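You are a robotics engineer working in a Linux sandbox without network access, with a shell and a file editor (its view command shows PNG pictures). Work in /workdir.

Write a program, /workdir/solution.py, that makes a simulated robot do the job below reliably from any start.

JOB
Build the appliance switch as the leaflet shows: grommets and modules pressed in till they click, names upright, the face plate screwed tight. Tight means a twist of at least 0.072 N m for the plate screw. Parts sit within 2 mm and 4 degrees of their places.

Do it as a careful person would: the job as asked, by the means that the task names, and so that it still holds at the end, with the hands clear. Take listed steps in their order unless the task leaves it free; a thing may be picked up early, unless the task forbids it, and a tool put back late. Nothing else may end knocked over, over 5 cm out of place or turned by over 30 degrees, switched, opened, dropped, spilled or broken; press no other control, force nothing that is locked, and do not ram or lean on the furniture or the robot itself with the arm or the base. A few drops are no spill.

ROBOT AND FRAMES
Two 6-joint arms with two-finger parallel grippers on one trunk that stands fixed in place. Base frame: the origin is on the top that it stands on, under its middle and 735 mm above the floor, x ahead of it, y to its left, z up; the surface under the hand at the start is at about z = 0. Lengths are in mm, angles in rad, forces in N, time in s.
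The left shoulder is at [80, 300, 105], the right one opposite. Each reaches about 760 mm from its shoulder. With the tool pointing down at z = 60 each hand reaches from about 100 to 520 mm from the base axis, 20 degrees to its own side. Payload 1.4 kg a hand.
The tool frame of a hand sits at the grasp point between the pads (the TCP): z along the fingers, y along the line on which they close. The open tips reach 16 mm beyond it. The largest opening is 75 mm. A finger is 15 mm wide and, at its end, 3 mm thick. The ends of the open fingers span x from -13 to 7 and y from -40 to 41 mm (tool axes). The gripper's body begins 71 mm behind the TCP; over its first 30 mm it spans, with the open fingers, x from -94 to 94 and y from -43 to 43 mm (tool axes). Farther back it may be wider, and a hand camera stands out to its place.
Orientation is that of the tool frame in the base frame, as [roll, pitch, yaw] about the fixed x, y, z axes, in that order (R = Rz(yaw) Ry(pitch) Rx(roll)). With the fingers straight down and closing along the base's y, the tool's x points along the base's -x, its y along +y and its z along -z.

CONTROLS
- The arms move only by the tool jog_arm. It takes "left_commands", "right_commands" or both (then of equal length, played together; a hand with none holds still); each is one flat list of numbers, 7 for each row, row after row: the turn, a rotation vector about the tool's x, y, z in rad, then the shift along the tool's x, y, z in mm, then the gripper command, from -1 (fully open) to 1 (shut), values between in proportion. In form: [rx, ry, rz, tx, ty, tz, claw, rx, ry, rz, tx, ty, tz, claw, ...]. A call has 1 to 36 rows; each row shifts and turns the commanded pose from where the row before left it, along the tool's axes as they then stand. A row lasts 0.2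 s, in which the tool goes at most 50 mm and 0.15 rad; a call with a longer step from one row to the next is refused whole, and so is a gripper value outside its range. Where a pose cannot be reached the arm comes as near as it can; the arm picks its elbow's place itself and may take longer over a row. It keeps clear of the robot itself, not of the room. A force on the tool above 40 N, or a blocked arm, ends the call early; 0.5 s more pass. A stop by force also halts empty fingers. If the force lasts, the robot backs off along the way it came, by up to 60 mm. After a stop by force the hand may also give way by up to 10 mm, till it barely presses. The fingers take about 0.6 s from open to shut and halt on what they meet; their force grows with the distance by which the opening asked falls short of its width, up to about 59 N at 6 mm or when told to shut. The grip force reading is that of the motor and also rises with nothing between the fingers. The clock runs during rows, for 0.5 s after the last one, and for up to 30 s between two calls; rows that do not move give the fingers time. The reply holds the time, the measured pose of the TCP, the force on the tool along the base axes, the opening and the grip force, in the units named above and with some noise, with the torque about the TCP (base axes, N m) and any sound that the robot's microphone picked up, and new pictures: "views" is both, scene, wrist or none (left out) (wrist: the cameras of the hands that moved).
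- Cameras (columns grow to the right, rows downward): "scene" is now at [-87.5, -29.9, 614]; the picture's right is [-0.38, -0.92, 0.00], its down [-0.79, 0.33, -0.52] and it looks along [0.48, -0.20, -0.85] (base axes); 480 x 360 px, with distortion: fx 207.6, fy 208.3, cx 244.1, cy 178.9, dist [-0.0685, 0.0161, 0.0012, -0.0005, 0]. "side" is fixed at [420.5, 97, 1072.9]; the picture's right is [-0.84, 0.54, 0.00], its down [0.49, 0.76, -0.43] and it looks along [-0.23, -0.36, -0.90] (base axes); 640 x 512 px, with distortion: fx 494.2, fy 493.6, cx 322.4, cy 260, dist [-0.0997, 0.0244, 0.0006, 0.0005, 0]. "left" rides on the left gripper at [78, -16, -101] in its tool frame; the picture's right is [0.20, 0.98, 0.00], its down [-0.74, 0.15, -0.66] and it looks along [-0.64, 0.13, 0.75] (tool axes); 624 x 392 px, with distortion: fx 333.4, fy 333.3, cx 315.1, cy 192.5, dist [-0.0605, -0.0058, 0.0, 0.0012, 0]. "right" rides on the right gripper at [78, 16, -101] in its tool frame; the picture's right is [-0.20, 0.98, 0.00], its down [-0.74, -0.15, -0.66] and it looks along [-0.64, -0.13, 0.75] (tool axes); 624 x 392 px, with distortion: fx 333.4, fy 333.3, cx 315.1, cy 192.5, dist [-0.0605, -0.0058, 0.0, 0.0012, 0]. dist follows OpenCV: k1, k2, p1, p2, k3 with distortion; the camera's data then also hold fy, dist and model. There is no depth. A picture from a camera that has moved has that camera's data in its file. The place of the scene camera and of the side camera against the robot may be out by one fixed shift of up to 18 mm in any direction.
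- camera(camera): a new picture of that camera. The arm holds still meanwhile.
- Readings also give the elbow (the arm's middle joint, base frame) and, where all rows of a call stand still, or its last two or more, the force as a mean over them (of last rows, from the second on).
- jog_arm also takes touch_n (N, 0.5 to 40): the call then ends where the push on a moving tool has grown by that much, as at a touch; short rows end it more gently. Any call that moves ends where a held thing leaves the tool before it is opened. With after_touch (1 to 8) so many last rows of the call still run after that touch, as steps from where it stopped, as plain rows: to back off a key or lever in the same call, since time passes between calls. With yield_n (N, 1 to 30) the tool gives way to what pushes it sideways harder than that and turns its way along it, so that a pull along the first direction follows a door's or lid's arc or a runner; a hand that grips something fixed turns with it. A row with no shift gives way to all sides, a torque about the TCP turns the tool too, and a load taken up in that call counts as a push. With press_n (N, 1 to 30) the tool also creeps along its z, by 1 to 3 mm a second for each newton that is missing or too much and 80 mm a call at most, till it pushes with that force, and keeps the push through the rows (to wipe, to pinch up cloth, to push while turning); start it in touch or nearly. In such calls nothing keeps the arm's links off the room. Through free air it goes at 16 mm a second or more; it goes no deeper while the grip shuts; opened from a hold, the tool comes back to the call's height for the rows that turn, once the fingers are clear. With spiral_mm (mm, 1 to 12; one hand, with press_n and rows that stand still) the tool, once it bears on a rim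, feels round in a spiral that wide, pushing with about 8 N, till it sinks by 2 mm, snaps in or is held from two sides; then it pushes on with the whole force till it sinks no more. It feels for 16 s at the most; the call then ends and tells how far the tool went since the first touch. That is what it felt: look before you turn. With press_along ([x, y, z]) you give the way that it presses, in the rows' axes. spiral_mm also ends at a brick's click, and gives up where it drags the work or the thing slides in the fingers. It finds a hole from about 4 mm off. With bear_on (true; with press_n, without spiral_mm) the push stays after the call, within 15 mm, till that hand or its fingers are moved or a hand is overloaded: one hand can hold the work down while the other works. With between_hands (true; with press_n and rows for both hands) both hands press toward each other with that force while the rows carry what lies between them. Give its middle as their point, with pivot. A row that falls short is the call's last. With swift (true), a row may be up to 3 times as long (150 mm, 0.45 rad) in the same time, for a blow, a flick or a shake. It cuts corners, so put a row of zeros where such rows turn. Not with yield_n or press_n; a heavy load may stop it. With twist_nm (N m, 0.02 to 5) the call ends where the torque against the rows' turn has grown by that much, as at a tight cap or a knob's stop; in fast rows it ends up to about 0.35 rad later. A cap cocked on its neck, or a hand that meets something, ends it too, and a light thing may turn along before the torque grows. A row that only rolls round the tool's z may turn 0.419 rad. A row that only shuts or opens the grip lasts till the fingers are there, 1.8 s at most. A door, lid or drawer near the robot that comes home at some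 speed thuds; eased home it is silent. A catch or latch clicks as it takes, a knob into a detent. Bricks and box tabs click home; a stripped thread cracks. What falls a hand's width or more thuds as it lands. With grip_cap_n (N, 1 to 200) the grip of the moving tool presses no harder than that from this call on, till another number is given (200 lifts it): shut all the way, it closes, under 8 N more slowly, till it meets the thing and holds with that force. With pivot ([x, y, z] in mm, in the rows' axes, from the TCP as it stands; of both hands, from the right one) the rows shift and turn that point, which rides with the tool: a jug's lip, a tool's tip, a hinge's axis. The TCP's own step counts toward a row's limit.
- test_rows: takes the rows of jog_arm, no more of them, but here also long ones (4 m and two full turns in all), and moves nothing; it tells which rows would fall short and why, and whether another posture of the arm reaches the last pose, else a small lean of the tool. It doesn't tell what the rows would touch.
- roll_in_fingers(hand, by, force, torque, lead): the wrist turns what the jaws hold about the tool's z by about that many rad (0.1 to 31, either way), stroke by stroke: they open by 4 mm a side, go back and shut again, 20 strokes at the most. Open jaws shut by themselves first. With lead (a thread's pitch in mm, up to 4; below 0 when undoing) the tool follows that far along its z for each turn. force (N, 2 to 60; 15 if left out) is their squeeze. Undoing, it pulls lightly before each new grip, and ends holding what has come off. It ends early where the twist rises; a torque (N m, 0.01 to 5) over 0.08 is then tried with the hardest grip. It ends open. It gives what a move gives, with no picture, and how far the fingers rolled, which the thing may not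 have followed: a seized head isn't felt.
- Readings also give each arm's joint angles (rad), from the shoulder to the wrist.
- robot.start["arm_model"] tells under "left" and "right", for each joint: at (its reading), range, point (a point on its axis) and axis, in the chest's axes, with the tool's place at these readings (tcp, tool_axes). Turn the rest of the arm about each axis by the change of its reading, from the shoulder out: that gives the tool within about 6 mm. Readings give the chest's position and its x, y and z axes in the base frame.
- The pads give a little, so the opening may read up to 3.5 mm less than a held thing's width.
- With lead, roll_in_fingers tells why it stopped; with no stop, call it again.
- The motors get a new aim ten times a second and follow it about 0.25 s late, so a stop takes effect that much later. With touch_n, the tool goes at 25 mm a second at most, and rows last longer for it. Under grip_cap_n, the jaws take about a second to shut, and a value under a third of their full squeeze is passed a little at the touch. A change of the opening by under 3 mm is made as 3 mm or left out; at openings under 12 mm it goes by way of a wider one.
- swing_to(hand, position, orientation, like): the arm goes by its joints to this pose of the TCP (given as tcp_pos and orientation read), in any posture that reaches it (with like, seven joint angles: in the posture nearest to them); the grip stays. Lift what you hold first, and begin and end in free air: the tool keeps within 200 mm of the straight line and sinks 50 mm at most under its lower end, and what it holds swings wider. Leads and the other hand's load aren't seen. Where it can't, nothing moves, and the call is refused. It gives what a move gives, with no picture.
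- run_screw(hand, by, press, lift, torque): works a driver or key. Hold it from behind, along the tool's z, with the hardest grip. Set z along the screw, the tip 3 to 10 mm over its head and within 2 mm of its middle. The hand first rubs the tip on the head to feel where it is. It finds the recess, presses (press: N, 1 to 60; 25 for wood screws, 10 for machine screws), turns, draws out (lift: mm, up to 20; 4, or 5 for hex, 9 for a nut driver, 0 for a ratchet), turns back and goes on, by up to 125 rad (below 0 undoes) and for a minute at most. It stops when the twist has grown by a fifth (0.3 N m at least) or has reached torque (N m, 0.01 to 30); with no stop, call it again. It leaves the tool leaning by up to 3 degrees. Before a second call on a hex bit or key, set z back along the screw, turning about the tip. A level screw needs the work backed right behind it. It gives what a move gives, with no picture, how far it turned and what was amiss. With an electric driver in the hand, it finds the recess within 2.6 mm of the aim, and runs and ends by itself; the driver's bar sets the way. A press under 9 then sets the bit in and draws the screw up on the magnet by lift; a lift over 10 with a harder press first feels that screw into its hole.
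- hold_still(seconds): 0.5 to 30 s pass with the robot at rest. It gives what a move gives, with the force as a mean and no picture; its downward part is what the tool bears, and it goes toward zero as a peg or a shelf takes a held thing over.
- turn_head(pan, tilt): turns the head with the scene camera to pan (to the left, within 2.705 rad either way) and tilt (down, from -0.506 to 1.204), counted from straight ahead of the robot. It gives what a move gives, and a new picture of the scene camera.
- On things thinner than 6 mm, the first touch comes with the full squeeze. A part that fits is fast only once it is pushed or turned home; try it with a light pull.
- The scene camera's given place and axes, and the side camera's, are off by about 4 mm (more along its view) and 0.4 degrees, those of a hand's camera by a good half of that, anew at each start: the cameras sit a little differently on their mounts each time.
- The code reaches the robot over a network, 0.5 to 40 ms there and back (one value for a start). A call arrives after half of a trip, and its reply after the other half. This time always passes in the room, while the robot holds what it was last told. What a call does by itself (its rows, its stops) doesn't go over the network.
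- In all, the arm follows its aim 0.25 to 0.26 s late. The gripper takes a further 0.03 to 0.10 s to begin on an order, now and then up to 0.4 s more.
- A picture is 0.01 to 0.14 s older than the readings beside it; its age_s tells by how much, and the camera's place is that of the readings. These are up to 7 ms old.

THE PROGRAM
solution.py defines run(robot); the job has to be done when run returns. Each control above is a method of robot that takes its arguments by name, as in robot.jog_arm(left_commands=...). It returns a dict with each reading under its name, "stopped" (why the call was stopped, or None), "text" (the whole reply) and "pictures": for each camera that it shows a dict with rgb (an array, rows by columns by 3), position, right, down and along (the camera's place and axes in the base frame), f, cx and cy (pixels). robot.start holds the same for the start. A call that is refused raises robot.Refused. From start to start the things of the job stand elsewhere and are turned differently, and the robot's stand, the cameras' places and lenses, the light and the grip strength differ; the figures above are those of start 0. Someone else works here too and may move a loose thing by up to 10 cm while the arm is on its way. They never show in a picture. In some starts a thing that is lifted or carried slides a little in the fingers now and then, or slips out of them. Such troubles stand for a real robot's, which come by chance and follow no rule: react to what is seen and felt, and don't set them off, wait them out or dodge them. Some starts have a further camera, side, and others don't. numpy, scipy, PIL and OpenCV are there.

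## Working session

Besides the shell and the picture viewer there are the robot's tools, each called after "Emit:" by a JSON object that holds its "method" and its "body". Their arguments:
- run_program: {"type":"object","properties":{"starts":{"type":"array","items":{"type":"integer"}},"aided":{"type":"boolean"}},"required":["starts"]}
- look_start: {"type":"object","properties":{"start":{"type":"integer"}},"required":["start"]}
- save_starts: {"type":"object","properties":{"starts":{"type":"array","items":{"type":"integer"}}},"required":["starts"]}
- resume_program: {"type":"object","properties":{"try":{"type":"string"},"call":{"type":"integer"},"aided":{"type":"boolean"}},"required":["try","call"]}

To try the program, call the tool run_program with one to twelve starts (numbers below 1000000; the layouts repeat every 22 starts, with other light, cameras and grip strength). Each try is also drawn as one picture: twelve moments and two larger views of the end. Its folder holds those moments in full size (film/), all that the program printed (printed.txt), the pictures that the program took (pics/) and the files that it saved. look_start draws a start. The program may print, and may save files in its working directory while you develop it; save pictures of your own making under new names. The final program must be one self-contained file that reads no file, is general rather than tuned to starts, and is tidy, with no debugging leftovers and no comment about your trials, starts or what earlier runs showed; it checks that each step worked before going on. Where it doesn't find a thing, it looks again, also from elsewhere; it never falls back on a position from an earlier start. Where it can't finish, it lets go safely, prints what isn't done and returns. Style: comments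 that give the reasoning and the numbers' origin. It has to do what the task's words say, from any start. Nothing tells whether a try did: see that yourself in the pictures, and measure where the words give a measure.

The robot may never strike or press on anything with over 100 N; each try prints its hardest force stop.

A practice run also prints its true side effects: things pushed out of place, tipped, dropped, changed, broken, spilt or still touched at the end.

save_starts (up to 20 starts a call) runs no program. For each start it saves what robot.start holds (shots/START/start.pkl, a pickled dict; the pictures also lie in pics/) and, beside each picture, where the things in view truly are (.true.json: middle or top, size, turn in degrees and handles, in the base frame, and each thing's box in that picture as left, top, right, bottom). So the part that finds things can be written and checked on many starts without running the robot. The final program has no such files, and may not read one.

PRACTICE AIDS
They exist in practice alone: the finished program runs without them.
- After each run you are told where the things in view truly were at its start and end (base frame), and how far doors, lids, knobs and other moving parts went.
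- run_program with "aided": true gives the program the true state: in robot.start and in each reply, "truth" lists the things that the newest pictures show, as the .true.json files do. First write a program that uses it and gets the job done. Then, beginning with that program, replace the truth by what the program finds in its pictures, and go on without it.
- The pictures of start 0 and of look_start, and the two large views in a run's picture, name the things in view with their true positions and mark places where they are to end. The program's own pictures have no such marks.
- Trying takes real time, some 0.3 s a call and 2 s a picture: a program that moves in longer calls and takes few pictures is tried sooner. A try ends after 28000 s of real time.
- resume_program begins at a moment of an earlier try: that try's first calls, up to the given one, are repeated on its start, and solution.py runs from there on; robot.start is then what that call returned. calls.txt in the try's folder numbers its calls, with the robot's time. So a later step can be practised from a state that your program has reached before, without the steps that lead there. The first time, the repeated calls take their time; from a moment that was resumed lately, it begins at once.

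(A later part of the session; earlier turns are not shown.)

Emit:
{"method": "run_program", "body": {"starts": [118,101,96,108,110,117,114,124,125,126,127], "aided": true}}

```text
start 118: the program ran to its end; ended at 4072 s after 1866 calls; force stops 0; side effects: none; picture: runs/046_start118/film.png
truly, at the start (base frame, mm): grid yoke middle [214.0, -59.0, 22.0], turned -98.0 degrees; grid yoke middle [291.0, -69.0, 22.0], turned -98.0 degrees; face plate middle [417.0, -86.0, 22.0], turned -98.0 degrees; cable grommet middle [408.0, -469.0, 8.0], turned -92.0 degrees; cable grommet middle [408.0, -520.0, 8.0], turned -114.0 degrees; oven switch module middle [342.0, -519.0, 17.0], turned -84.0 degrees; hob switch module middle [252.0, -569.0, 17.0], turned -63.0 degrees; hood switch module middle [353.0, -667.0, 17.0], turned -121.0 degrees; boiling tap switch module middle [159.0, -365.0, 17.0], turned -84.0 degrees; fridge switch module middle [143.0, -602.0, 17.0], turned -75.0 degrees; freezer switch module middle [399.0, -580.0, 17.0], turned -96.0 degrees; dishwasher switch module middle [179.0, -505.0, 17.0], turned -68.0 degrees; wine cooler switch module middle [297.0, -466.0, 17.0], turned -111.0 degrees; plate screw middle [475.0, -546.0, 21.0], turned -72.0 degrees; leg socket middle [356.0, 243.0, 28.0], turned -90.0 degrees; levelling foot middle [465.0, 243.0, 21.0], turned -90.0 degrees
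truly, at the end (base frame, mm): grid yoke middle [324.0, -298.0, 52.0], turned -89.0 degrees; grid yoke middle [388.0, -297.0, 52.0], turned -89.0 degrees; face plate middle [357.0, -298.0, 64.0], turned -89.0 degrees; cable grommet middle [368.0, -269.0, 23.0], turned -152.0 degrees; cable grommet middle [368.0, -325.0, 23.0], turned 8.0 degrees; oven switch module middle [388.0, -257.0, 56.0], turned -89.0 degrees; hob switch module middle [388.0, -284.0, 56.0], turned -89.0 degrees; hood switch module middle [389.0, -311.0, 56.0], turned -89.0 degrees; boiling tap switch module middle [389.0, -338.0, 56.0], turned -89.0 degrees; fridge switch module middle [324.0, -257.0, 57.0], turned -89.0 degrees; freezer switch module middle [324.0, -284.0, 55.0], turned -89.0 degrees; dishwasher switch module middle [325.0, -311.0, 56.0], turned -90.0 degrees; wine cooler switch module middle [325.0, -338.0, 56.0], turned -90.0 degrees; plate screw middle [474.0, -544.0, 23.0], turned -104.0 degrees; leg socket middle [356.0, 243.0, 28.0], turned -90.0 degrees; levelling foot middle [465.0, 243.0, 21.0], turned -90.0 degrees
truly, parts that move: way bar (green end pushed in: it drives in; red: o slides from -5 (shut) to 5 (open) mm: 5 at the start, 5 to 5 on the way, 5 at the end
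dishes module: the module is not where it was seen
right screw: it keeps standing on the rim
right screw: it keeps standing on the rim
right screw: it keeps standing on the rim
right screw: it keeps standing on the rim
right screw: it keeps standing on the rim
right screw: it keeps standing on the rim
right screw: it keeps standing on the rim
right screw: it keeps standing on the rim
right screw: it keeps standing on the rim
right screw: it keeps standing on the rim
right screw: it keeps standing on the rim
right screw: it keeps standing on the rim
Stopped: right screw: given up. Not done: right screw, tightening.

start 101: the program ran to its end; ended at 2342 s after 1079 calls; force stops 0; side effects: none; picture: runs/046_start101/film.png
truly, at the start (base frame, mm): grid yoke middle [162.0, -90.0, 22.0], turned -87.0 degrees; grid yoke middle [240.0, -86.0, 22.0], turned -87.0 degrees; face plate middle [366.0, -81.0, 22.0], turned -87.0 degrees; cable grommet middle [340.0, -466.0, 8.0], turned -124.0 degrees; cable grommet middle [435.0, -510.0, 8.0], turned -122.0 degrees; oven switch module middle [336.0, -518.0, 17.0], turned -82.0 degrees; hob switch module middle [142.0, -519.0, 17.0], turned -64.0 degrees; hood switch module middle [318.0, -637.0, 17.0], turned -78.0 degrees; boiling tap switch module middle [183.0, -373.0, 17.0], turned -88.0 degrees; fridge switch module middle [191.0, -595.0, 17.0], turned -99.0 degrees; freezer switch module middle [294.0, -583.0, 17.0], turned -75.0 degrees; dishwasher switch module middle [279.0, -532.0, 17.0], turned -89.0 degrees; wine cooler switch module middle [254.0, -480.0, 17.0], turned -114.0 degrees; leg socket middle [356.0, 243.0, 28.0], turned -90.0 degrees; levelling foot middle [465.0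, 243.0, 21.0], turned -90.0 degrees; socket block middle [310.0, 243.0, 9.0], turned -90.0 degrees
truly, at the end (base frame, mm): grid yoke middle [317.0, -301.0, 52.0], turned -93.0 degrees; grid yoke middle [381.0, -303.0, 52.0], turned -93.0 degrees; face plate middle [349.0, -301.0, 64.0], turned -93.0 degrees; cable grommet middle [362.0, -275.0, 23.0], turned 173.0 degrees; cable grommet middle [360.0, -330.0, 23.0], turned -35.0 degrees; oven switch module middle [383.0, -263.0, 56.0], turned -93.0 degrees; hob switch module middle [382.0, -290.0, 55.0], turned -93.0 degrees; hood switch module middle [381.0, -317.0, 56.0], turned -93.0 degrees; boiling tap switch module middle [380.0, -344.0, 55.0], turned -93.0 degrees; fridge switch module middle [319.0, -260.0, 56.0], turned -93.0 degrees; freezer switch module middle [318.0, -287.0, 56.0], turned -93.0 degrees; dishwasher switch module middle [317.0, -314.0, 56.0], turned -93.0 degrees; wine cooler switch module middle [315.0, -341.0, 56.0], turned -93.0 degrees; leg socket middle [356.0, 243.0, 28.0], turned -90.0 degrees; levelling foot middle [465.0, 243.0, 21.0], turned -90.0 degrees; socket block middle [310.0, 243.0, 9.0], turned -90.0 degrees
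right screw: the box was not where it had been
The switch is built.

start 96: the program ran to its end; ended at 1990 s after 962 calls; force stops 0; side effects: none; picture: runs/046_start96/film.png
truly, at the start (base frame, mm): grid yoke middle [214.0, -59.0, 22.0], turned -98.0 degrees; grid yoke middle [291.0, -69.0, 22.0], turned -98.0 degrees; face plate middle [417.0, -86.0, 22.0], turned -98.0 degrees; cable grommet middle [408.0, -469.0, 8.0], turned -92.0 degrees; cable grommet middle [408.0, -520.0, 8.0], turned -114.0 degrees; oven switch module middle [342.0, -519.0, 17.0], turned -84.0 degrees; hob switch module middle [252.0, -569.0, 17.0], turned -63.0 degrees; hood switch module middle [353.0, -667.0, 17.0], turned -121.0 degrees; boiling tap switch module middle [159.0, -365.0, 17.0], turned -84.0 degrees; fridge switch module middle [143.0, -602.0, 17.0], turned -75.0 degrees; freezer switch module middle [399.0, -580.0, 17.0], turned -96.0 degrees; dishwasher switch module middle [179.0, -505.0, 17.0], turned -68.0 degrees; wine cooler switch module middle [297.0, -466.0, 17.0], turned -111.0 degrees; plate screw middle [475.0, -546.0, 21.0], turned -72.0 degrees; leg socket middle [356.0, 243.0, 28.0], turned -90.0 degrees; levelling foot middle [465.0, 243.0, 21.0], turned -90.0 degrees
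truly, at the end (base frame, mm): grid yoke middle [322.0, -294.0, 52.0], turned -90.0 degrees; grid yoke middle [386.0, -294.0, 52.0], turned -90.0 degrees; face plate middle [354.0, -295.0, 64.0], turned -90.0 degrees; cable grommet middle [366.0, -266.0, 23.0], turned -153.0 degrees; cable grommet middle [366.0, -322.0, 23.0], turned 97.0 degrees; oven switch module middle [387.0, -254.0, 56.0], turned -90.0 degrees; hob switch module middle [387.0, -281.0, 56.0], turned -90.0 degrees; hood switch module middle [386.0, -308.0, 56.0], turned -90.0 degrees; boiling tap switch module middle [386.0, -335.0, 56.0], turned -90.0 degrees; fridge switch module middle [323.0, -254.0, 56.0], turned -91.0 degrees; freezer switch module middle [322.0, -281.0, 56.0], turned -90.0 degrees; dishwasher switch module middle [323.0, -308.0, 56.0], turned -91.0 degrees; wine cooler switch module middle [322.0, -335.0, 56.0], turned -91.0 degrees; leg socket middle [356.0, 243.0, 28.0], turned -90.0 degrees; levelling foot middle [465.0, 243.0, 21.0], turned -90.0 degrees; socket block middle [310.0, 243.0, 9.0], turned -90.0 degrees
truly, parts that move: way bar (green end pushed in: it drives in; red: o slides from -5 (shut) to 5 (open) mm: 5 at the start, 5 to 5 on the way, 5 at the end; electric cross screwdriver shaft turns from 0 (shut) to 360 (open) degrees: -0 at the start, -0 to -0 on the way, -0 at the end
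right grommet: it is not home yet
face plate: the face plate is not where it was seen
The switch is built.

start 108: the program ran to its end; ended at 1945 s after 976 calls; force stops 0; side effects: none; picture: runs/046_start108/film.png
truly, at the start (base frame, mm): grid yoke middle [175.0, -88.0, 22.0], turned -90.0 degrees; grid yoke middle [253.0, -89.0, 22.0], turned -90.0 degrees; face plate middle [380.0, -90.0, 22.0], turned -90.0 degrees; cable grommet middle [429.0, -449.0, 8.0], turned -112.0 degrees; cable grommet middle [425.0, -506.0, 8.0], turned -115.0 degrees; oven switch module middle [187.0, -419.0, 17.0], turned -90.0 degrees; hob switch module middle [182.0, -543.0, 17.0], turned -102.0 degrees; hood switch module middle [302.0, -652.0, 17.0], turned -104.0 degrees; boiling tap switch module middle [233.0, -470.0, 17.0], turned -90.0 degrees; fridge switch module middle [143.0, -593.0, 17.0], turned -107.0 degrees; freezer switch module middle [308.0, -516.0, 17.0], turned -104.0 degrees; dishwasher switch module middle [117.0, -418.0, 17.0], turned -105.0 degrees; wine cooler switch module middle [305.0, -440.0, 17.0], turned -94.0 degrees; leg socket middle [356.0, 243.0, 28.0], turned -90.0 degrees; levelling foot middle [465.0, 243.0, 21.0], turned -90.0 degrees; socket block middle [310.0, 243.0, 9.0], turned -90.0 degrees
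truly, at the end (base frame, mm): grid yoke middle [322.0, -299.0, 52.0], turned -90.0 degrees; grid yoke middle [386.0, -299.0, 52.0], turned -90.0 degrees; face plate middle [354.0, -299.0, 64.0], turned -90.0 degrees; cable grommet middle [366.0, -270.0, 23.0], turned -172.0 degrees; cable grommet middle [366.0, -326.0, 23.0], turned -24.0 degrees; oven switch module middle [386.0, -258.0, 56.0], turned -90.0 degrees; hob switch module middle [386.0, -285.0, 56.0], turned -90.0 degrees; hood switch module middle [386.0, -312.0, 56.0], turned -90.0 degrees; boiling tap switch module middle [386.0, -339.0, 56.0], turned -90.0 degrees; fridge switch module middle [322.0, -258.0, 56.0], turned -90.0 degrees; freezer switch module middle [322.0, -285.0, 56.0], turned -90.0 degrees; dishwasher switch module middle [322.0, -312.0, 56.0], turned -90.0 degrees; wine cooler switch module middle [322.0, -339.0, 56.0], turned -90.0 degrees; leg socket middle [356.0, 243.0, 28.0], turned -90.0 degrees; levelling foot middle [465.0, 243.0, 21.0], turned -90.0 degrees; socket block middle [310.0, 243.0, 9.0], turned -90.0 degrees
truly, parts that move: way bar (green end pushed in: it drives in; red: o slides from -5 (shut) to 5 (open) mm: 5 at the start, 5 to 5 on the way, 5 at the end; electric cross screwdriver shaft turns from 0 (shut) to 360 (open) degrees: -0 at the start, -0 to -0 on the way, -0 at the end
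freezer module: the module is not where it was seen
The switch is built.

start 110: the program ran to its end; ended at 1818 s after 954 calls; force stops 0; side effects: none; picture: runs/046_start110/film.png
truly, at the start (base frame, mm): grid yoke middle [147.0, -56.0, 22.0], turned -100.0 degrees; grid yoke middle [224.0, -70.0, 22.0], turned -100.0 degrees; face plate middle [349.0, -92.0, 22.0], turned -100.0 degrees; cable grommet middle [335.0, -464.0, 8.0], turned -77.0 degrees; cable grommet middle [274.0, -518.0, 8.0], turned -63.0 degrees; oven switch module middle [326.0, -525.0, 17.0], turned -88.0 degrees; hob switch module middle [182.0, -574.0, 17.0], turned -104.0 degrees; hood switch module middle [322.0, -610.0, 17.0], turned -99.0 degrees; boiling tap switch module middle [181.0, -350.0, 17.0], turned -89.0 degrees; fridge switch module middle [234.0, -668.0, 17.0], turned -106.0 degrees; freezer switch module middle [253.0, -584.0, 17.0], turned -104.0 degrees; dishwasher switch module middle [178.0, -419.0, 17.0], turned -100.0 degrees; wine cooler switch module middle [255.0, -462.0, 17.0], turned -103.0 degrees; leg socket middle [356.0, 243.0, 28.0], turned -90.0 degrees; levelling foot middle [465.0, 243.0, 21.0], turned -90.0 degrees; socket block middle [310.0, 243.0, 9.0], turned -90.0 degrees
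truly, at the end (base frame, mm): grid yoke middle [324.0, -300.0, 52.0], turned -89.0 degrees; grid yoke middle [388.0, -299.0, 52.0], turned -89.0 degrees; face plate middle [356.0, -298.0, 64.0], turned -89.0 degrees; cable grommet middle [367.0, -271.0, 23.0], turned -135.0 degrees; cable grommet middle [368.0, -327.0, 23.0], turned 58.0 degrees; oven switch module middle [387.0, -258.0, 56.0], turned -90.0 degrees; hob switch module middle [387.0, -285.0, 56.0], turned -90.0 degrees; hood switch module middle [388.0, -312.0, 56.0], turned -90.0 degrees; boiling tap switch module middle [388.0, -339.0, 56.0], turned -89.0 degrees; fridge switch module middle [323.0, -259.0, 56.0], turned -89.0 degrees; freezer switch module middle [323.0, -286.0, 56.0], turned -90.0 degrees; dishwasher switch module middle [324.0, -313.0, 56.0], turned -89.0 degrees; wine cooler switch module middle [324.0, -340.0, 56.0], turned -89.0 degrees; leg socket middle [356.0, 243.0, 28.0], turned -90.0 degrees; levelling foot middle [465.0, 243.0, 21.0], turned -90.0 degrees; socket block middle [310.0, 243.0, 9.0], turned -90.0 degrees
truly, parts that move: way bar (green end pushed in: it drives in; red: o slides from -5 (shut) to 5 (open) mm: 5 at the start, 5 to 5 on the way, 5 at the end; electric cross screwdriver shaft turns from 0 (shut) to 360 (open) degrees: -0 at the start, -0 to -0 on the way, -0 at the end
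top yoke: stopped in row 4 (right hand): the held thing left the tool; the commanded pose is now the measured one
right screw: the fingers shut to 0.0 mm, which is no screw's head
right screw: the fingers shut to 0.0 mm, which is no screw's head
right screw: the fingers shut to 0.0 mm, which is no screw's head
right screw: the fingers shut to 0.0 mm, which is no screw's head
right screw: the fingers shut to 0.0 mm, which is no screw's head
right screw: the fingers shut to 0.0 mm, which is no screw's head
right screw: the fingers shut to 0.0 mm, which is no screw's head
right screw: the fingers shut to 0.0 mm, which is no screw's head
right screw: the fingers shut to 0.0 mm, which is no screw's head
right screw: the fingers shut to 0.0 mm, which is no screw's head
right screw: the fingers shut to 0.0 mm, which is no screw's head
right screw: the fingers shut to 0.0 mm, which is no screw's head
Stopped: the twist was not reached at the right screw. Not done: tightening.

start 117: the program ran to its end; ended at 766 s after 415 calls; force stops 0; side effects: none; picture: runs/046_start117/film.png
truly, at the start (base frame, mm): grid yoke middle [178.0, -97.0, 22.0], turned -87.0 degrees; grid yoke middle [255.0, -92.0, 22.0], turned -87.0 degrees; face plate middle [382.0, -85.0, 22.0], turned -87.0 degrees; cable grommet middle [398.0, -461.0, 8.0], turned -95.0 degrees; cable grommet middle [390.0, -513.0, 8.0], turned -90.0 degrees; oven switch module middle [341.0, -517.0, 17.0], turned -95.0 degrees; hob switch module middle [213.0, -575.0, 17.0], turned -91.0 degrees; hood switch module middle [378.0, -608.0, 17.0], turned -68.0 degrees; boiling tap switch module middle [186.0, -368.0, 17.0], turned -83.0 degrees; fridge switch module middle [272.0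, -643.0, 17.0], turned -129.0 degrees; freezer switch module middle [312.0, -590.0, 17.0], turned -95.0 degrees; dishwasher switch module middle [185.0, -501.0, 17.0], turned -100.0 degrees; wine cooler switch module middle [293.0, -457.0, 17.0], turned -73.0 degrees; leg socket middle [356.0, 243.0, 28.0], turned -90.0 degrees; levelling foot middle [465.0, 243.0, 21.0], turned -90.0 degrees; socket block middle [310.0, 243.0, 9.0], turned -90.0 degrees
truly, at the end (base frame, mm): grid yoke middle [323.0, -295.0, 52.0], turned -90.0 degrees; grid yoke middle [387.0, -295.0, 52.0], turned -90.0 degrees; face plate middle [382.0, -85.0, 22.0], turned -87.0 degrees; cable grommet middle [367.0, -267.0, 23.0], turned -155.0 degrees; cable grommet middle [367.0, -323.0, 23.0], turned -29.0 degrees; oven switch module middle [341.0, -517.0, 17.0], turned -95.0 degrees; hob switch module middle [213.0, -575.0, 17.0], turned -91.0 degrees; hood switch module middle [388.0, -308.0, 57.0], turned -90.0 degrees; boiling tap switch module middle [387.0, -336.0, 55.0], turned -90.0 degrees; fridge switch module middle [272.0, -643.0, 17.0], turned -129.0 degrees; freezer switch module middle [312.0, -590.0, 17.0], turned -95.0 degrees; dishwasher switch module middle [185.0, -501.0, 17.0], turned -100.0 degrees; wine cooler switch module middle [293.0, -457.0, 17.0], turned -73.0 degrees; leg socket middle [356.0, 243.0, 28.0], turned -90.0 degrees; levelling foot middle [465.0, 243.0, 21.0], turned -90.0 degrees; socket block middle [310.0, 243.0, 9.0], turned -90.0 degrees
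truly, parts that move: way bar (green end pushed in: it drives in; red: o slides from -5 (shut) to 5 (open) mm: 5 at the start, 5 to 5 on the way, 5 at the end; electric cross screwdriver shaft turns from 0 (shut) to 360 (open) degrees: -0 at the start, -0 to -0 on the way, -0 at the end
bottom yoke: the yoke has shifted in the fingers
hood module: it is not home yet
hood module: from close by, the module lies the other way round
hood module: it is not home yet
hood module: from close by, the module lies the other way round
hood module: it is not home yet
hood module: from close by, the module lies the other way round
hood module: it is not home yet
hood module: from close by, the module lies the other way round
hood module: it is not home yet
hood module: from close by, the module lies the other way round
hood module: it is not home yet
hood module: from close by, the module lies the other way round
hood module: it is not home yet
hood module: from close by, the module lies the other way round
hood module: it is not home yet
hood module: from close by, the module lies the other way round
hood module: it is not home yet
hood module: from close by, the module lies the other way round
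hood module: it is not home yet
hood module: from close by, the module lies the other way round
hood module: it is not home yet
hood module: from close by, the module lies the other way round
hood module: it is not home yet
hood module: from close by, the module lies the other way round
Stopped: hood module: given up. Not done: hood module, hob module, oven module, wine module, dishes module, freezer module, fridge module, face plate, left screw, right screw, tightening.

start 114: the program ran to its end; ended at 1987 s after 964 calls; force stops 0; side effects: none; picture: runs/046_start114/film.png
truly, at the start (base frame, mm): grid yoke middle [157.0, -119.0, 22.0], turned -82.0 degrees; grid yoke middle [234.0, -109.0, 22.0], turned -82.0 degrees; face plate middle [360.0, -91.0, 22.0], turned -82.0 degrees; cable grommet middle [390.0, -454.0, 8.0], turned -69.0 degrees; cable grommet middle [379.0, -519.0, 8.0], turned -90.0 degrees; oven switch module middle [329.0, -518.0, 17.0], turned -103.0 degrees; hob switch module middle [154.0, -497.0, 17.0], turned -74.0 degrees; hood switch module middle [398.0, -641.0, 17.0], turned -88.0 degrees; boiling tap switch module middle [189.0, -418.0, 17.0], turned -124.0 degrees; fridge switch module middle [242.0, -577.0, 17.0], turned -85.0 degrees; freezer switch module middle [358.0, -586.0, 17.0], turned -66.0 degrees; dishwasher switch module middle [250.0, -451.0, 17.0], turned -87.0 degrees; wine cooler switch module middle [322.0, -449.0, 17.0], turned -100.0 degrees; leg socket middle [356.0, 243.0, 28.0], turned -90.0 degrees; levelling foot middle [465.0, 243.0, 21.0], turned -90.0 degrees; socket block middle [310.0, 243.0, 9.0], turned -90.0 degrees
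truly, at the end (base frame, mm): grid yoke middle [322.0, -294.0, 52.0], turned -90.0 degrees; grid yoke middle [386.0, -294.0, 52.0], turned -90.0 degrees; face plate middle [354.0, -293.0, 64.0], turned -90.0 degrees; cable grommet middle [366.0, -266.0, 23.0], turned -130.0 degrees; cable grommet middle [366.0, -322.0, 23.0], turned 31.0 degrees; oven switch module middle [386.0, -253.0, 56.0], turned -90.0 degrees; hob switch module middle [386.0, -280.0, 55.0], turned -90.0 degrees; hood switch module middle [386.0, -307.0, 56.0], turned -89.0 degrees; boiling tap switch module middle [386.0, -334.0, 55.0], turned -90.0 degrees; fridge switch module middle [322.0, -253.0, 56.0], turned -90.0 degrees; freezer switch module middle [321.0, -280.0, 55.0], turned -90.0 degrees; dishwasher switch module middle [322.0, -307.0, 55.0], turned -90.0 degrees; wine cooler switch module middle [322.0, -334.0, 56.0], turned -90.0 degrees; leg socket middle [356.0, 243.0, 28.0], turned -90.0 degrees; levelling foot middle [465.0, 243.0, 21.0], turned -90.0 degrees; socket block middle [310.0, 243.0, 9.0], turned -90.0 degrees
truly, parts that move: way bar (green end pushed in: it drives in; red: o slides from -5 (shut) to 5 (open) mm: 5 at the start, 5 to 5 on the way, 5 at the end; electric cross screwdriver shaft turns from 0 (shut) to 360 (open) degrees: -0 at the start, -0 to -0 on the way, -0 at the end
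face plate: stopped in row 8 (right hand): the held thing left the tool; the commanded pose is now the measured one
The switch is built.

start 124: the program ran to its end; ended at 1777 s after 898 calls; force stops 0; side effects: none; picture: runs/046_start124/film.png
truly, at the start (base frame, mm): grid yoke middle [105.0, -62.0, 22.0], turned -98.0 degrees; grid yoke middle [182.0, -73.0, 22.0], turned -98.0 degrees; face plate middle [308.0, -92.0, 22.0], turned -98.0 degrees; cable grommet middle [390.0, -455.0, 8.0], turned -90.0 degrees; cable grommet middle [364.0, -508.0, 8.0], turned -81.0 degrees; oven switch module middle [311.0, -504.0, 17.0], turned -98.0 degrees; hob switch module middle [163.0, -523.0, 17.0], turned -67.0 degrees; hood switch module middle [325.0, -630.0, 17.0], turned -70.0 degrees; boiling tap switch module middle [172.0, -332.0, 17.0], turned -84.0 degrees; fridge switch module middle [148.0, -619.0, 17.0], turned -57.0 degrees; freezer switch module middle [246.0, -467.0, 17.0], turned -99.0 degrees; dishwasher switch module middle [186.0, -399.0, 17.0], turned -99.0 degrees; wine cooler switch module middle [328.0, -446.0, 17.0], turned -88.0 degrees; leg socket middle [356.0, 243.0, 28.0], turned -90.0 degrees; levelling foot middle [465.0, 243.0, 21.0], turned -90.0 degrees; socket block middle [310.0, 243.0, 9.0], turned -90.0 degrees
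truly, at the end (base frame, mm): grid yoke middle [321.0, -294.0, 52.0], turned -90.0 degrees; grid yoke middle [385.0, -294.0, 52.0], turned -90.0 degrees; face plate middle [353.0, -294.0, 64.0], turned -90.0 degrees; cable grommet middle [365.0, -266.0, 23.0], turned -150.0 degrees; cable grommet middle [365.0, -322.0, 23.0], turned 9.0 degrees; oven switch module middle [385.0, -253.0, 56.0], turned -90.0 degrees; hob switch module middle [385.0, -280.0, 56.0], turned -90.0 degrees; hood switch module middle [385.0, -307.0, 56.0], turned -90.0 degrees; boiling tap switch module middle [385.0, -334.0, 55.0], turned -90.0 degrees; fridge switch module middle [321.0, -253.0, 56.0], turned -91.0 degrees; freezer switch module middle [321.0, -280.0, 55.0], turned -90.0 degrees; dishwasher switch module middle [321.0, -307.0, 56.0], turned -90.0 degrees; wine cooler switch module middle [321.0, -334.0, 56.0], turned -90.0 degrees; leg socket middle [356.0, 243.0, 28.0], turned -90.0 degrees; levelling foot middle [465.0, 243.0, 21.0], turned -90.0 degrees; socket block middle [310.0, 243.0, 9.0], turned -90.0 degrees
truly, parts that move: way bar (green end pushed in: it drives in; red: o slides from -5 (shut) to 5 (open) mm: 5 at the start, 5 to 5 on the way, 5 at the end; electric cross screwdriver shaft turns from 0 (shut) to 360 (open) degrees: -0 at the start, -0 to -0 on the way, -0 at the end
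The switch is built.

start 125: the program ran to its end; ended at 1793 s after 884 calls; force stops 0; side effects: none; picture: runs/046_start125/film.png
truly, at the start (base frame, mm): grid yoke middle [111.0, -110.0, 22.0], turned -84.0 degrees; grid yoke middle [188.0, -102.0, 22.0], turned -84.0 degrees; face plate middle [315.0, -89.0, 22.0], turned -84.0 degrees; cable grommet middle [343.0, -452.0, 8.0], turned -102.0 degrees; cable grommet middle [378.0, -515.0, 8.0], turned -57.0 degrees; oven switch module middle [316.0, -501.0, 17.0], turned -84.0 degrees; hob switch module middle [180.0, -590.0, 17.0], turned -105.0 degrees; hood switch module middle [277.0, -665.0, 17.0], turned -88.0 degrees; boiling tap switch module middle [202.0, -362.0, 17.0], turned -94.0 degrees; fridge switch module middle [113.0, -583.0, 17.0], turned -108.0 degrees; freezer switch module middle [177.0, -486.0, 17.0], turned -90.0 degrees; dishwasher switch module middle [290.0, -557.0, 17.0], turned -111.0 degrees; wine cooler switch module middle [284.0, -443.0, 17.0], turned -93.0 degrees; leg socket middle [356.0, 243.0, 28.0], turned -90.0 degrees; levelling foot middle [465.0, 243.0, 21.0], turned -90.0 degrees; socket block middle [310.0, 243.0, 9.0], turned -90.0 degrees
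truly, at the end (base frame, mm): grid yoke middle [322.0, -290.0, 52.0], turned -90.0 degrees; grid yoke middle [386.0, -290.0, 52.0], turned -90.0 degrees; face plate middle [353.0, -291.0, 64.0], turned -90.0 degrees; cable grommet middle [365.0, -263.0, 23.0], turned -163.0 degrees; cable grommet middle [365.0, -319.0, 23.0], turned 34.0 degrees; oven switch module middle [386.0, -250.0, 56.0], turned -90.0 degrees; hob switch module middle [386.0, -277.0, 56.0], turned -90.0 degrees; hood switch module middle [385.0, -304.0, 56.0], turned -90.0 degrees; boiling tap switch module middle [386.0, -331.0, 56.0], turned -90.0 degrees; fridge switch module middle [322.0, -250.0, 56.0], turned -91.0 degrees; freezer switch module middle [322.0, -277.0, 56.0], turned -91.0 degrees; dishwasher switch module middle [322.0, -304.0, 56.0], turned -91.0 degrees; wine cooler switch module middle [322.0, -331.0, 56.0], turned -91.0 degrees; leg socket middle [356.0, 243.0, 28.0], turned -90.0 degrees; levelling foot middle [465.0, 243.0, 21.0], turned -90.0 degrees; socket block middle [310.0, 243.0, 9.0], turned -90.0 degrees
dishes module: the module is not where it was seen
The switch is built.

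start 126: the program ran to its end; ended at 1936 s after 914 calls; force stops 0; side effects: none; picture: runs/046_start126/film.png
truly, at the start (base frame, mm): grid yoke middle [179.0, -84.0, 22.0], turned -92.0 degrees; grid yoke middle [257.0, -87.0, 22.0], turned -92.0 degrees; face plate middle [384.0, -91.0, 22.0], turned -92.0 degrees; cable grommet middle [386.0, -453.0, 8.0], turned -100.0 degrees; cable grommet middle [390.0, -513.0, 8.0], turned -90.0 degrees; oven switch module middle [295.0, -518.0, 17.0], turned -82.0 degrees; hob switch module middle [177.0, -494.0, 17.0], turned -55.0 degrees; hood switch module middle [197.0, -561.0, 17.0], turned -85.0 degrees; boiling tap switch module middle [186.0, -401.0, 17.0], turned -68.0 degrees; fridge switch module middle [375.0, -611.0, 17.0], turned -79.0 degrees; freezer switch module middle [382.0, -559.0, 17.0], turned -92.0 degrees; dishwasher switch module middle [256.0, -467.0, 17.0], turned -77.0 degrees; wine cooler switch module middle [328.0, -472.0, 17.0], turned -102.0 degrees; leg socket middle [356.0, 243.0, 28.0], turned -90.0 degrees; levelling foot middle [465.0, 243.0, 21.0], turned -90.0 degrees; socket block middle [310.0, 243.0, 9.0], turned -90.0 degrees
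truly, at the end (base frame, mm): grid yoke middle [322.0, -294.0, 52.0], turned -90.0 degrees; grid yoke middle [385.0, -294.0, 52.0], turned -90.0 degrees; face plate middle [354.0, -294.0, 64.0], turned -90.0 degrees; cable grommet middle [366.0, -266.0, 23.0], turned -160.0 degrees; cable grommet middle [366.0, -322.0, 23.0], turned -30.0 degrees; oven switch module middle [385.0, -253.0, 56.0], turned -90.0 degrees; hob switch module middle [385.0, -280.0, 56.0], turned -90.0 degrees; hood switch module middle [385.0, -307.0, 56.0], turned -90.0 degrees; boiling tap switch module middle [385.0, -334.0, 56.0], turned -90.0 degrees; fridge switch module middle [322.0, -253.0, 56.0], turned -90.0 degrees; freezer switch module middle [322.0, -280.0, 56.0], turned -91.0 degrees; dishwasher switch module middle [322.0, -307.0, 56.0], turned -90.0 degrees; wine cooler switch module middle [322.0, -334.0, 56.0], turned -90.0 degrees; leg socket middle [356.0, 243.0, 28.0], turned -90.0 degrees; levelling foot middle [465.0, 243.0, 21.0], turned -90.0 degrees; socket block middle [310.0, 243.0, 9.0], turned -90.0 degrees
truly, parts that move: way bar (green end pushed in: it drives in; red: o slides from -5 (shut) to 5 (open) mm: 5 at the start, 5 to 5 on the way, 5 at the end; electric cross screwdriver shaft turns from 0 (shut) to 360 (open) degrees: -0 at the start, -0 to -0 on the way, -0 at the end
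The switch is built.

start 127: the program ran to its end; ended at 3229 s after 1424 calls; force stops 0; side effects: none; picture: runs/046_start127/film.png
truly, at the start (base frame, mm): grid yoke middle [152.0, -59.0, 22.0], turned -100.0 degrees; grid yoke middle [229.0, -72.0, 22.0], turned -100.0 degrees; face plate middle [354.0, -93.0, 22.0], turned -100.0 degrees; cable grommet middle [290.0, -454.0, 8.0], turned -89.0 degrees; cable grommet middle [366.0, -451.0, 8.0], turned -103.0 degrees; oven switch module middle [297.0, -510.0, 17.0], turned -106.0 degrees; hob switch module middle [190.0, -555.0, 17.0], turned -92.0 degrees; hood switch module middle [402.0, -612.0, 17.0], turned -88.0 degrees; boiling tap switch module middle [183.0, -369.0, 17.0], turned -100.0 degrees; fridge switch module middle [160.0, -615.0, 17.0], turned -125.0 degrees; freezer switch module middle [412.0, -562.0, 17.0], turned -55.0 degrees; dishwasher switch module middle [184.0, -479.0, 17.0], turned -88.0 degrees; wine cooler switch module middle [201.0, -420.0, 17.0], turned -89.0 degrees; plate screw middle [500.0, -505.0, 21.0], turned -109.0 degrees; leg socket middle [356.0, 243.0, 28.0], turned -90.0 degrees; levelling foot middle [465.0, 243.0, 21.0], turned -90.0 degrees
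truly, at the end (base frame, mm): grid yoke middle [323.0, -298.0, 52.0], turned -89.0 degrees; grid yoke middle [387.0, -297.0, 52.0], turned -89.0 degrees; face plate middle [355.0, -297.0, 64.0], turned -89.0 degrees; cable grommet middle [368.0, -325.0, 23.0], turned 32.0 degrees; cable grommet middle [367.0, -269.0, 23.0], turned -161.0 degrees; oven switch module middle [386.0, -256.0, 56.0], turned -89.0 degrees; hob switch module middle [387.0, -283.0, 56.0], turned -89.0 degrees; hood switch module middle [388.0, -310.0, 56.0], turned -89.0 degrees; boiling tap switch module middle [388.0, -337.0, 56.0], turned -89.0 degrees; fridge switch module middle [322.0, -257.0, 56.0], turned -89.0 degrees; freezer switch module middle [323.0, -284.0, 56.0], turned -89.0 degrees; dishwasher switch module middle [323.0, -311.0, 56.0], turned -90.0 degrees; wine cooler switch module middle [324.0, -338.0, 56.0], turned -89.0 degrees; leg socket middle [356.0, 243.0, 28.0], turned -90.0 degrees; levelling foot middle [465.0, 243.0, 21.0], turned -90.0 degrees; socket block middle [310.0, 243.0, 9.0], turned -90.0 degrees
truly, parts that move: way bar (green end pushed in: it drives in; red: o slides from -5 (shut) to 5 (open) mm: 5 at the start, 5 to 5 on the way, 5 at the end; electric cross screwdriver shaft turns from 0 (shut) to 360 (open) degrees: -0 at the start, -0 to -0 on the way, -0 at the end
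hood module: a pose on the way is out of reach
left screw: it keeps standing on the rim
left screw: it keeps standing on the rim
left screw: it keeps standing on the rim
left screw: it keeps standing on the rim
left screw: it keeps standing on the rim
The switch is built.
```

```bash
cd /workdir && for r in runs/046_*; do echo $r $(awk '/== left screw/{s="L"} /== right screw/{s="R"} /== start left/{s=""} /on the rim/{if(s!="") printf "%s%s ", s, $NF}' $r/notes.txt); done; for r in runs/045_*; do echo $r $(awk '/== left screw/{s="L"} /== right screw/{s="R"} /== start left/{s=""} /on the rim/{if(s!="") printf "%s%s ", s, $NF}' $r/notes.txt); done
```

```text
runs/046_start101 L8.00 R8.00 R0
runs/046_start108
runs/046_start110
runs/046_start114
runs/046_start117
runs/046_start118 L0 R0 R0 R0 Rrim R0 R0 R0 Rrim R0 R0 R8.00 Rrim R0 R0 R8.00 Rrim R0 R8.00 R0 Rrim R0 R8.00 R0 Rrim R0 R8.00 R0 Rrim R0 R0 R0 Rrim R8.00 R8.00 R8.00 Rrim R0 R0 R0 Rrim R0 R0 R0 Rrim R0 R0 R0 Rrim
runs/046_start124
runs/046_start125
runs/046_start126
runs/046_start127 L8.00 L8.00 L8.00 Lrim L8.00 L8.00 L8.00 Lrim L8.00 L8.00 L8.00 Lrim L0 L8.00 L8.00 Lrim L8.00 L8.00 L8.00 Lrim L8.00
runs/046_start96
runs/045_start108 R0 R0
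runs/045_start110
runs/045_start111 L0
runs/045_start114 R8.00
runs/045_start115
runs/045_start117 L8.00 L0
runs/045_start118 L0 L0 L0 Lrim L0 R0 R0 R0 Rrim R0 R0 R0 Rrim R0 R0 R0 Rrim R0 R0 R0 Rrim R0 R0 R0 Rrim R0 R0 R0 Rrim R0 R0 R0 Rrim R0 R0 R0 Rrim R0 R0 R0 Rrim R0 R0 R0 Rrim R0 R0 R0 Rrim R0 R0
runs/045_start120
runs/045_start121
runs/045_start122
runs/045_start123
```

```bash
cd /workdir && awk '/== left screw/{p=1} p' runs/046_start118/notes.txt | cut -c1-170 | head -120
```

```text
[477 v131 681s] == left screw call 477
[477 v131 681s]   plan_grasp [ 450. -512.   10.] yaw -42 z [ 0.   -0.39 -0.92] aside 0 open 23 room 2.0
[480 v132 693s]   confirm screw block 1.00/1.0 [  0.6  -1.1   1.5 -15.    0.8  -0.9] 
[482 v133 694s]   confirm screw block 1.00/0.9 [  0.2   2.    0.3 -12.9   1.1   5.1] 
[484 v134 697s]   confirm screw block 1.00/0.9 [ -0.2  -0.4   1.2 -17.8   1.4  -2.3] 
[489 v135 702s]   confirm screw block 1.00/0.7 [  1.4   0.4  -0.6 -16.2  -3.   -2.1] 
[490 v135 703s]   shut_on 7.70 57.90 held [ 6.   0.  27.5] off 0.21
[495 v136 711s]   find_held 1.00 n3 [  0.4   0.6   0.   24.4 -30.3  -0.1] 7.70
[495 v136 711s]   pick_screw done
[497 v137 716s]   see_box [0.69, 0.71, 0.7, 0.6, 0.69, 0.69, 0.54, 0.46] [0.1 0.  0.7 7.4 0.9 0.8]
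[499 v138 723s]   see_box [0.58, 0.64, 0.65, 0.56, 0.65, 0.65, 0.5, 0.54] [-0.8 -1.2  0.   5.6  2.9  1.3]
[499 v138 723s]   see_entry [ -0.2  -7.4  -1.7 -24.   50.7  -5.1]
[502 v138 730s]   feel_plate [ 2.07 -0.83 -1.72]
[504 v139 731s]   see_box [0.7, 0.69, 0.7, 0.64, 0.7, 0.7, 0.46, 0.52] [-0.3  0.5  0.9  7.1  3.2  1.5]
[507 v140 741s]   see_box [0.58, 0.67, 0.63, 0.53, 0.65, 0.65, 0.47, 0.56] [-0.2 -0.7  0.4 -4.3  0.9 -8.9]
[515 v141 765s]   see_box [0.57, 0.65, 0.61, 0.5, 0.62, 0.62, 0.48, 0.46] [ 0.5 -0.9  0.4 -3.7 -2.  -6.9]
[518 v142 774s]   see_box [0.55, 0.67, 0.62, 0.55, 0.64, 0.64, 0.52, 0.46] [ 0.4 -0.1  0.4 -3.8 -2.  -5.5]
[519 v142 782s]   line_up [  1.8   0.4   7.8  18.3 -44.6  -0.6] shift [0. 0.]
[521 v143 783s]   see_box [0.56, 0.66, 0.64, 0.56, 0.67, 0.67, 0.53, 0.52] [-1.3 -0.1  0.7 -3.3  8.8 -7.9]
[521 v143 783s]   see_entry [  1.3  -0.2  -0.1  10.7 -24.7   0.5]
[523 v144 788s]   see_box [0.53, 0.63, 0.62, 0.6, 0.65, 0.67, 0.54, 0.48] [-2.2 -0.1  0.5 -1.6 10.7 -8.5]
[523 v144 788s]   see_entry [  1.4  -0.1  -0.3   9.4 -24.4   0.8]
[526 v144 795s]   enter on the rim 0
[526 v144 795s]   insert done
[528 v145 797s]   see_box [0.69, 0.72, 0.7, 0.65, 0.71, 0.71, 0.47, 0.44] [-0.3  0.4  0.6  6.8  4.   2.7]
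[535 v146 818s]   see_box [0.58, 0.66, 0.62, 0.54, 0.65, 0.65, 0.47, 0.5] [-0.3 -0.7  0.7  7.5  3.  -1.9]
[537 v147 825s]   see_box [0.59, 0.65, 0.64, 0.56, 0.65, 0.65, 0.48, 0.45] [-0.  -0.8  0.2 -4.1  1.7 -9.4]
[545 v148 848s]   see_box [0.64, 0.66, 0.67, 0.63, 0.66, 0.66, 0.55, 0.51] [-0.7  0.2  1.   3.2  5.6 -2.2]
[550 v148 866s]   line_up [  2.2   0.1   8.3  19.2 -47.8   2.3] shift [ 0.27 -0.1 ]
[552 v149 868s]   see_box [0.55, 0.65, 0.63, 0.52, 0.66, 0.66, 0.46, 0.53] [-0.9 -0.6  0.6 -5.6  3.2 -7.7]
[552 v149 868s]   see_entry [-1.3 -0.6 -5.1 13.5  3.5  4.1]
[554 v150 873s]   see_box [0.53, 0.62, 0.6, 0.61, 0.67, 0.67, 0.52, 0.47] [-1.3  0.   1.  -4.3  5.9 -6.4]
[554 v150 873s]   see_entry [ -1.3  -0.3 -10.8   8.7  16.9   3.6]
[559 v150 882s]   insert done
[559 v150 882s]   sits True
[559 v150 882s] == right screw call 559
[559 v150 882s]   plan_grasp [ 463. -549.   12.] yaw -42 z [ 0.   -0.56 -0.83] aside 0 open 23 room 0.9
[561 v151 894s]   confirm screw block 0.93/0.5 [-0.2 -1.1 -0.5 -4.2  7.2  6.6] 
[563 v152 895s]   confirm screw block 0.96/0.8 [ -0.6   0.7   1.  -18.5  -3.4  -9.5] 
[565 v153 898s]   confirm screw block 1.00/0.8 [  0.7   1.5   0.2 -18.4  -2.9   2.1] 
[569 v154 906s]   confirm screw block 0.98/0.9 [  0.1  -0.3   0.  -19.3  -3.1   0.3] 
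[576 v155 914s]   confirm screw block 0.88/0.9 [ -0.1   0.6   0.5 -16.4   0.1   3. ] 
[577 v155 915s]   shut_on 7.70 58.30 held [ 8.  -0.  25.7] off 0.31
[582 v156 923s]   find_held 1.00 n3 [-0.3  0.5  0.4 29.9  8.6  0.6] 7.70
[582 v156 923s]   pick_screw done
[584 v157 928s]   see_box [0.63, 0.48, 0.71, 0.61, 0.73, 0.73, 0.43, 0.52] [-0.4 -0.   0.4 -0.3  0.3  6.3]
[586 v158 934s]   see_box [0.53, 0.52, 0.68, 0.55, 0.66, 0.69, 0.55, 0.52] [-0.9  0.   0.2  4.7  4.2  3.8]
[586 v158 934s]   see_entry [ 0.8  9.  -0.8  2.1 46.6 -7. ]
[589 v158 941s]   feel_plate [ 1.4  -0.47 -0.75]
[591 v159 942s]   see_box [0.62, 0.69, 0.64, 0.59, 0.71, 0.71, 0.39, 0.49] [ 0.7 -0.5 -0.   2.1 -5.   5.7]
[597 v160 960s]   see_box [0.53, 0.59, 0.59, 0.5, 0.68, 0.68, 0.55, 0.48] [ 0.5  0.1  0.3  2.5 -2.4  1.5]
[602 v161 976s]   see_box [0.53, 0.57, 0.55, 0.51, 0.68, 0.68, 0.54, 0.47] [-0.3 -0.1  0.6  3.3  0.4  2.5]
[610 v162 999s]   see_box [0.59, 0.56, 0.61, 0.51, 0.67, 0.67, 0.47, 0.56] [ 0.9 -0.1  0.2  1.6 -4.8  3.3]
[612 v162 1008s]   line_up [  1.8  -0.1   8.  -10.  -47.    2.4] shift [0. 0.]
[614 v163 1010s]   see_box [0.57, 0.62, 0.61, 0.52, 0.61, 0.61, 0.41, 0.58] [ 0.6 -0.8 -0.2  4.3 -2.4  2.8]
[614 v163 1010s]   see_entry [  1.6  -0.2   0.5  -3.6 -19.6  -0.8]
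[616 v164 1016s]   see_box [0.53, 0.63, 0.59, 0.51, 0.62, 0.65, 0.46, 0.56] [-1.  -0.4 -0.5  5.1  4.5  2.8]
[616 v164 1016s]   see_entry [  1.9  -0.8   0.2  -4.  -22.8  -0.9]
[619 v164 1022s]   enter on the rim 0
[619 v164 1022s]   insert done
[621 v165 1024s]   see_box [0.66, 0.56, 0.72, 0.67, 0.73, 0.73, 0.47, 0.48] [ 0.4  0.3 -0.1  1.3 -3.6  6.9]
[630 v166 1051s]   see_box [0.54, 0.58, 0.68, 0.55, 0.67, 0.67, 0.51, 0.61] [ 0.6 -0.2  0.4 -0.1 -3.9  3.8]
[634 v167 1063s]   see_box [0.58, 0.68, 0.64, 0.58, 0.68, 0.68, 0.45, 0.61] [ 1.3 -0.9 -0.3  1.8 -6.6  5.8]
[642 v168 1086s]   see_box [0.55, 0.56, 0.66, 0.6, 0.66, 0.66, 0.6, 0.52] [-0.6 -0.4  0.3 -3.  -4.8  2.5]
[649 v168 1109s]   line_up [  3.    0.    7.9  -1.2 -45.4   5.6] shift [-0.33  0.11]
[651 v169 1110s]   see_box [0.58, 0.63, 0.62, 0.55, 0.63, 0.63, 0.54, 0.57] [ 0.4 -0.4  0.   3.5 -2.5 -1.8]
[651 v169 1110s]   see_entry [  0.6   0.2   0.2  -1.5 -19.2   6.8]
[653 v170 1116s]   see_box [0.53, 0.66, 0.62, 0.52, 0.63, 0.63, 0.5, 0.51] [-1.1 -0.6 -0.4 -0.5  5.  -5.2]
[653 v170 1116s]   see_entry [  0.6  -0.4  -0.2   1.8 -22.2   9.6]
[656 v170 1123s]   enter on the rim 0
[656 v170 1123s]   insert done
[658 v171 1125s]   see_box [0.68, 0.52, 0.72, 0.63, 0.73, 0.73, 0.45, 0.48] [ 0.1 -0.1 -0.2  0.  -4.9  6.5]
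[660 v172 1132s]   see_box [0.61, 0.55, 0.66, 0.59, 0.67, 0.67, 0.6, 0.53] [ 0.9  0.   0.3  0.1 -4.3  5.3]
[665 v173 1147s]   see_box [0.59, 0.5, 0.66, 0.6, 0.67, 0.67, 0.58, 0.46] [ 0.6  0.   0.3  1.9 -3.7  5.4]
[665 v173 1147s]   line_up [  2.    0.    8.2 -11.4 -51.9   2. ] shift [0.02 0.19]
[667 v174 1153s]   see_box [0.55, 0.56, 0.63, 0.55, 0.66, 0.63, 0.54, 0.59] [ 0.2 -0.3  0.1  4.6 -1.7  0.4]
[667 v174 1153s]   see_entry [  1.7   0.4   0.2  -7.  -24.4   3.6]
[669 v175 1159s]   see_box [0.53, 0.65, 0.63, 0.55, 0.62, 0.63, 0.54, 0.5] [-0.5 -1.2 -0.4  1.8 12.2  2. ]
[669 v175 1159s]   see_entry [  0.4   0.3  -0.1  -3.5 -33.6  -1.3]
[672 v175 1166s]   enter on the rim 0
[672 v175 1166s]   insert done
[674 v176 1168s]   see_box [0.64, 0.52, 0.7, 0.59, 0.74, 0.59, 0.48, 0.51] [ 0.5  0.1 -0.1  4.2 -0.3  5.1]
[677 v177 1178s]   see_box [0.61, 0.69, 0.66, 0.59, 0.7, 0.7, 0.5, 0.62] [ 0.3 -0.4  0.4 -1.  -2.1  5.7]
[685 v178 1201s]   see_box [0.6, 0.55, 0.67, 0.59, 0.7, 0.7, 0.63, 0.55] [ 0.6  0.   0.4 -0.4 -3.9  6.1]
[688 v179 1211s]   see_box [0.62, 0.55, 0.67, 0.64, 0.71, 0.71, 0.64, 0.49] [ 0.6  0.1  0.2 -0.1 -3.   5.8]
[688 v179 1211s]   line_up [  1.9  -1.3   8.6  -6.3 -48.   -2.3] shift [ 0.23 -0.69]
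[690 v180 1216s]   see_box [0.58, 0.52, 0.64, 0.54, 0.64, 0.64, 0.53, 0.59] [-0.   0.  -0.1  3.8  0.3  1.9]
[690 v180 1216s]   see_entry [  3.   -1.1   0.1  -2.5 -20.9   0.6]
[692 v181 1222s]   see_box [0.52, 0.63, 0.58, 0.5, 0.63, 0.64, 0.54, 0.58] [-1.  -0.4 -0.5  3.3  4.3 -1. ]
[692 v181 1222s]   see_entry [  3.   -1.2  -0.   -1.9 -21.9   1.1]
[692 v181 1222s]   !! enter it keeps standing on the rim
[697 v182 1232s]   find_held 1.00 n3 [  0.3   0.6   0.2  29.7 -15.3   0.7] 7.70
[699 v183 1236s]   see_box [0.61, 0.6, 0.69, 0.56, 0.71, 0.71, 0.5, 0.45] [ 0.7  0.3  0.6  1.4 -4.7  5.4]
[701 v184 1242s]   see_box [0.55, 0.5, 0.64, 0.54, 0.71, 0.72, 0.57, 0.52] [-0.6 -0.1  0.2  4.9  2.7  2.8]
[701 v184 1242s]   see_entry [-0.7  9.7 -0.6  1.6 47.5 -5.8]
[704 v184 1249s]   feel_plate [ 1.29 -0.44 -0.64]
[706 v185 1251s]   see_box [0.57, 0.74, 0.64, 0.57, 0.71, 0.71, 0.46, 0.46] [ 0.4 -0.5  0.4  1.6 -3.5  7. ]
[710 v186 1264s]   see_box [0.5, 0.53, 0.63, 0.56, 0.61, 0.61, 0.48, 0.57] [ 0.3 -0.1  0.3 -1.  -2.3  4. ]
[718 v187 1287s]   see_box [0.52, 0.56, 0.65, 0.55, 0.67, 0.67, 0.54, 0.48] [ 0.8 -0.1  0.2  0.8 -4.8  4. ]
[718 v187 1287s]   line_up [  2.    0.1   8.1  -1.6 -48.5  -0.8] shift [0.54 0.6 ]
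[720 v188 1293s]   see_box [0.56, 0.5, 0.6, 0.54, 0.6, 0.6, 0.53, 0.54] [ 0.2  0.   0.1  4.7 -1.1 -0.4]
[720 v188 1293s]   see_entry [  1.1   0.5   0.1   0.6 -22.3   1.9]
[722 v189 1299s]   see_box [0.51, 0.6, 0.51, 0.47, 0.62, 0.62, 0.51, 0.48] [-1.  -0.6 -0.4  3.8  1.6 -0.2]
[722 v189 1299s]   see_entry [  1.3   0.2  -0.2   1.  -20.8   0.6]
[725 v189 1306s]   enter on the rim 0
[725 v189 1306s]   insert done
[727 v190 1307s]   see_box [0.63, 0.53, 0.7, 0.63, 0.75, 0.75, 0.47, 0.5] [ 0.5 -0.1  0.1 -1.3 -2.9  6.5]
[734 v191 1328s]   see_box [0.52, 0.53, 0.6, 0.5, 0.62, 0.62, 0.41, 0.55] [ 0.2 -0.3  0.4 -2.5 -2.7  6.2]
[742 v192 1351s]   see_box [0.56, 0.5, 0.66, 0.54, 0.7, 0.7, 0.57, 0.54] [ 0.9  0.1  0.3 -0.9 -5.3  6.2]
[746 v193 1363s]   see_box [0.56, 0.62, 0.62, 0.5, 0.61, 0.61, 0.43, 0.53] [ 1.9 -1.2 -0.3 -1.7 -8.3  5.4]
[750 v193 1378s]   line_up [  1.1  -0.8   7.8 -11.4 -43.1  -2.8] shift [-0.61 -0.25]
[752 v194 1380s]   see_box [0.58, 0.46, 0.63, 0.53, 0.64, 0.64, 0.52, 0.51] [ 0.4  0.3  0.2  4.7 -2.5  2.2]
[752 v194 1380s]   see_entry [  1.5  -0.9   0.1 -12.7 -21.    2.1]
[754 v195 1384s]   see_box [0.53, 0.42, 0.6, 0.47, 0.63, 0.64, 0.51, 0.53] [-0.9  0.6 -0.4  3.9  3.   1.5]
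[754 v195 1384s]   see_entry [  1.2  -0.9  -0.1 -12.3 -21.7   3.2]
[757 v195 1390s]   enter on the rim 0
[757 v195 1390s]   insert done
[759 v196 1392s]   see_box [0.57, 0.69, 0.7, 0.58, 0.76, 0.76, 0.45, 0.41] [ 0.5 -0.3  0.2  2.  -2.7  9.6]
[761 v197 1398s]   see_box [0.52, 0.57, 0.58, 0.52, 0.6, 0.6, 0.4, 0.58] [ 0.4 -0.2  0.4 -1.8 -3.8  6.8]
[765 v198 1409s]   see_box [0.54, 0.7, 0.63, 0.51, 0.66, 0.66, 0.46, 0.58] [ 1.8 -0.9  0.1  2.3 -4.3  3.3]
```

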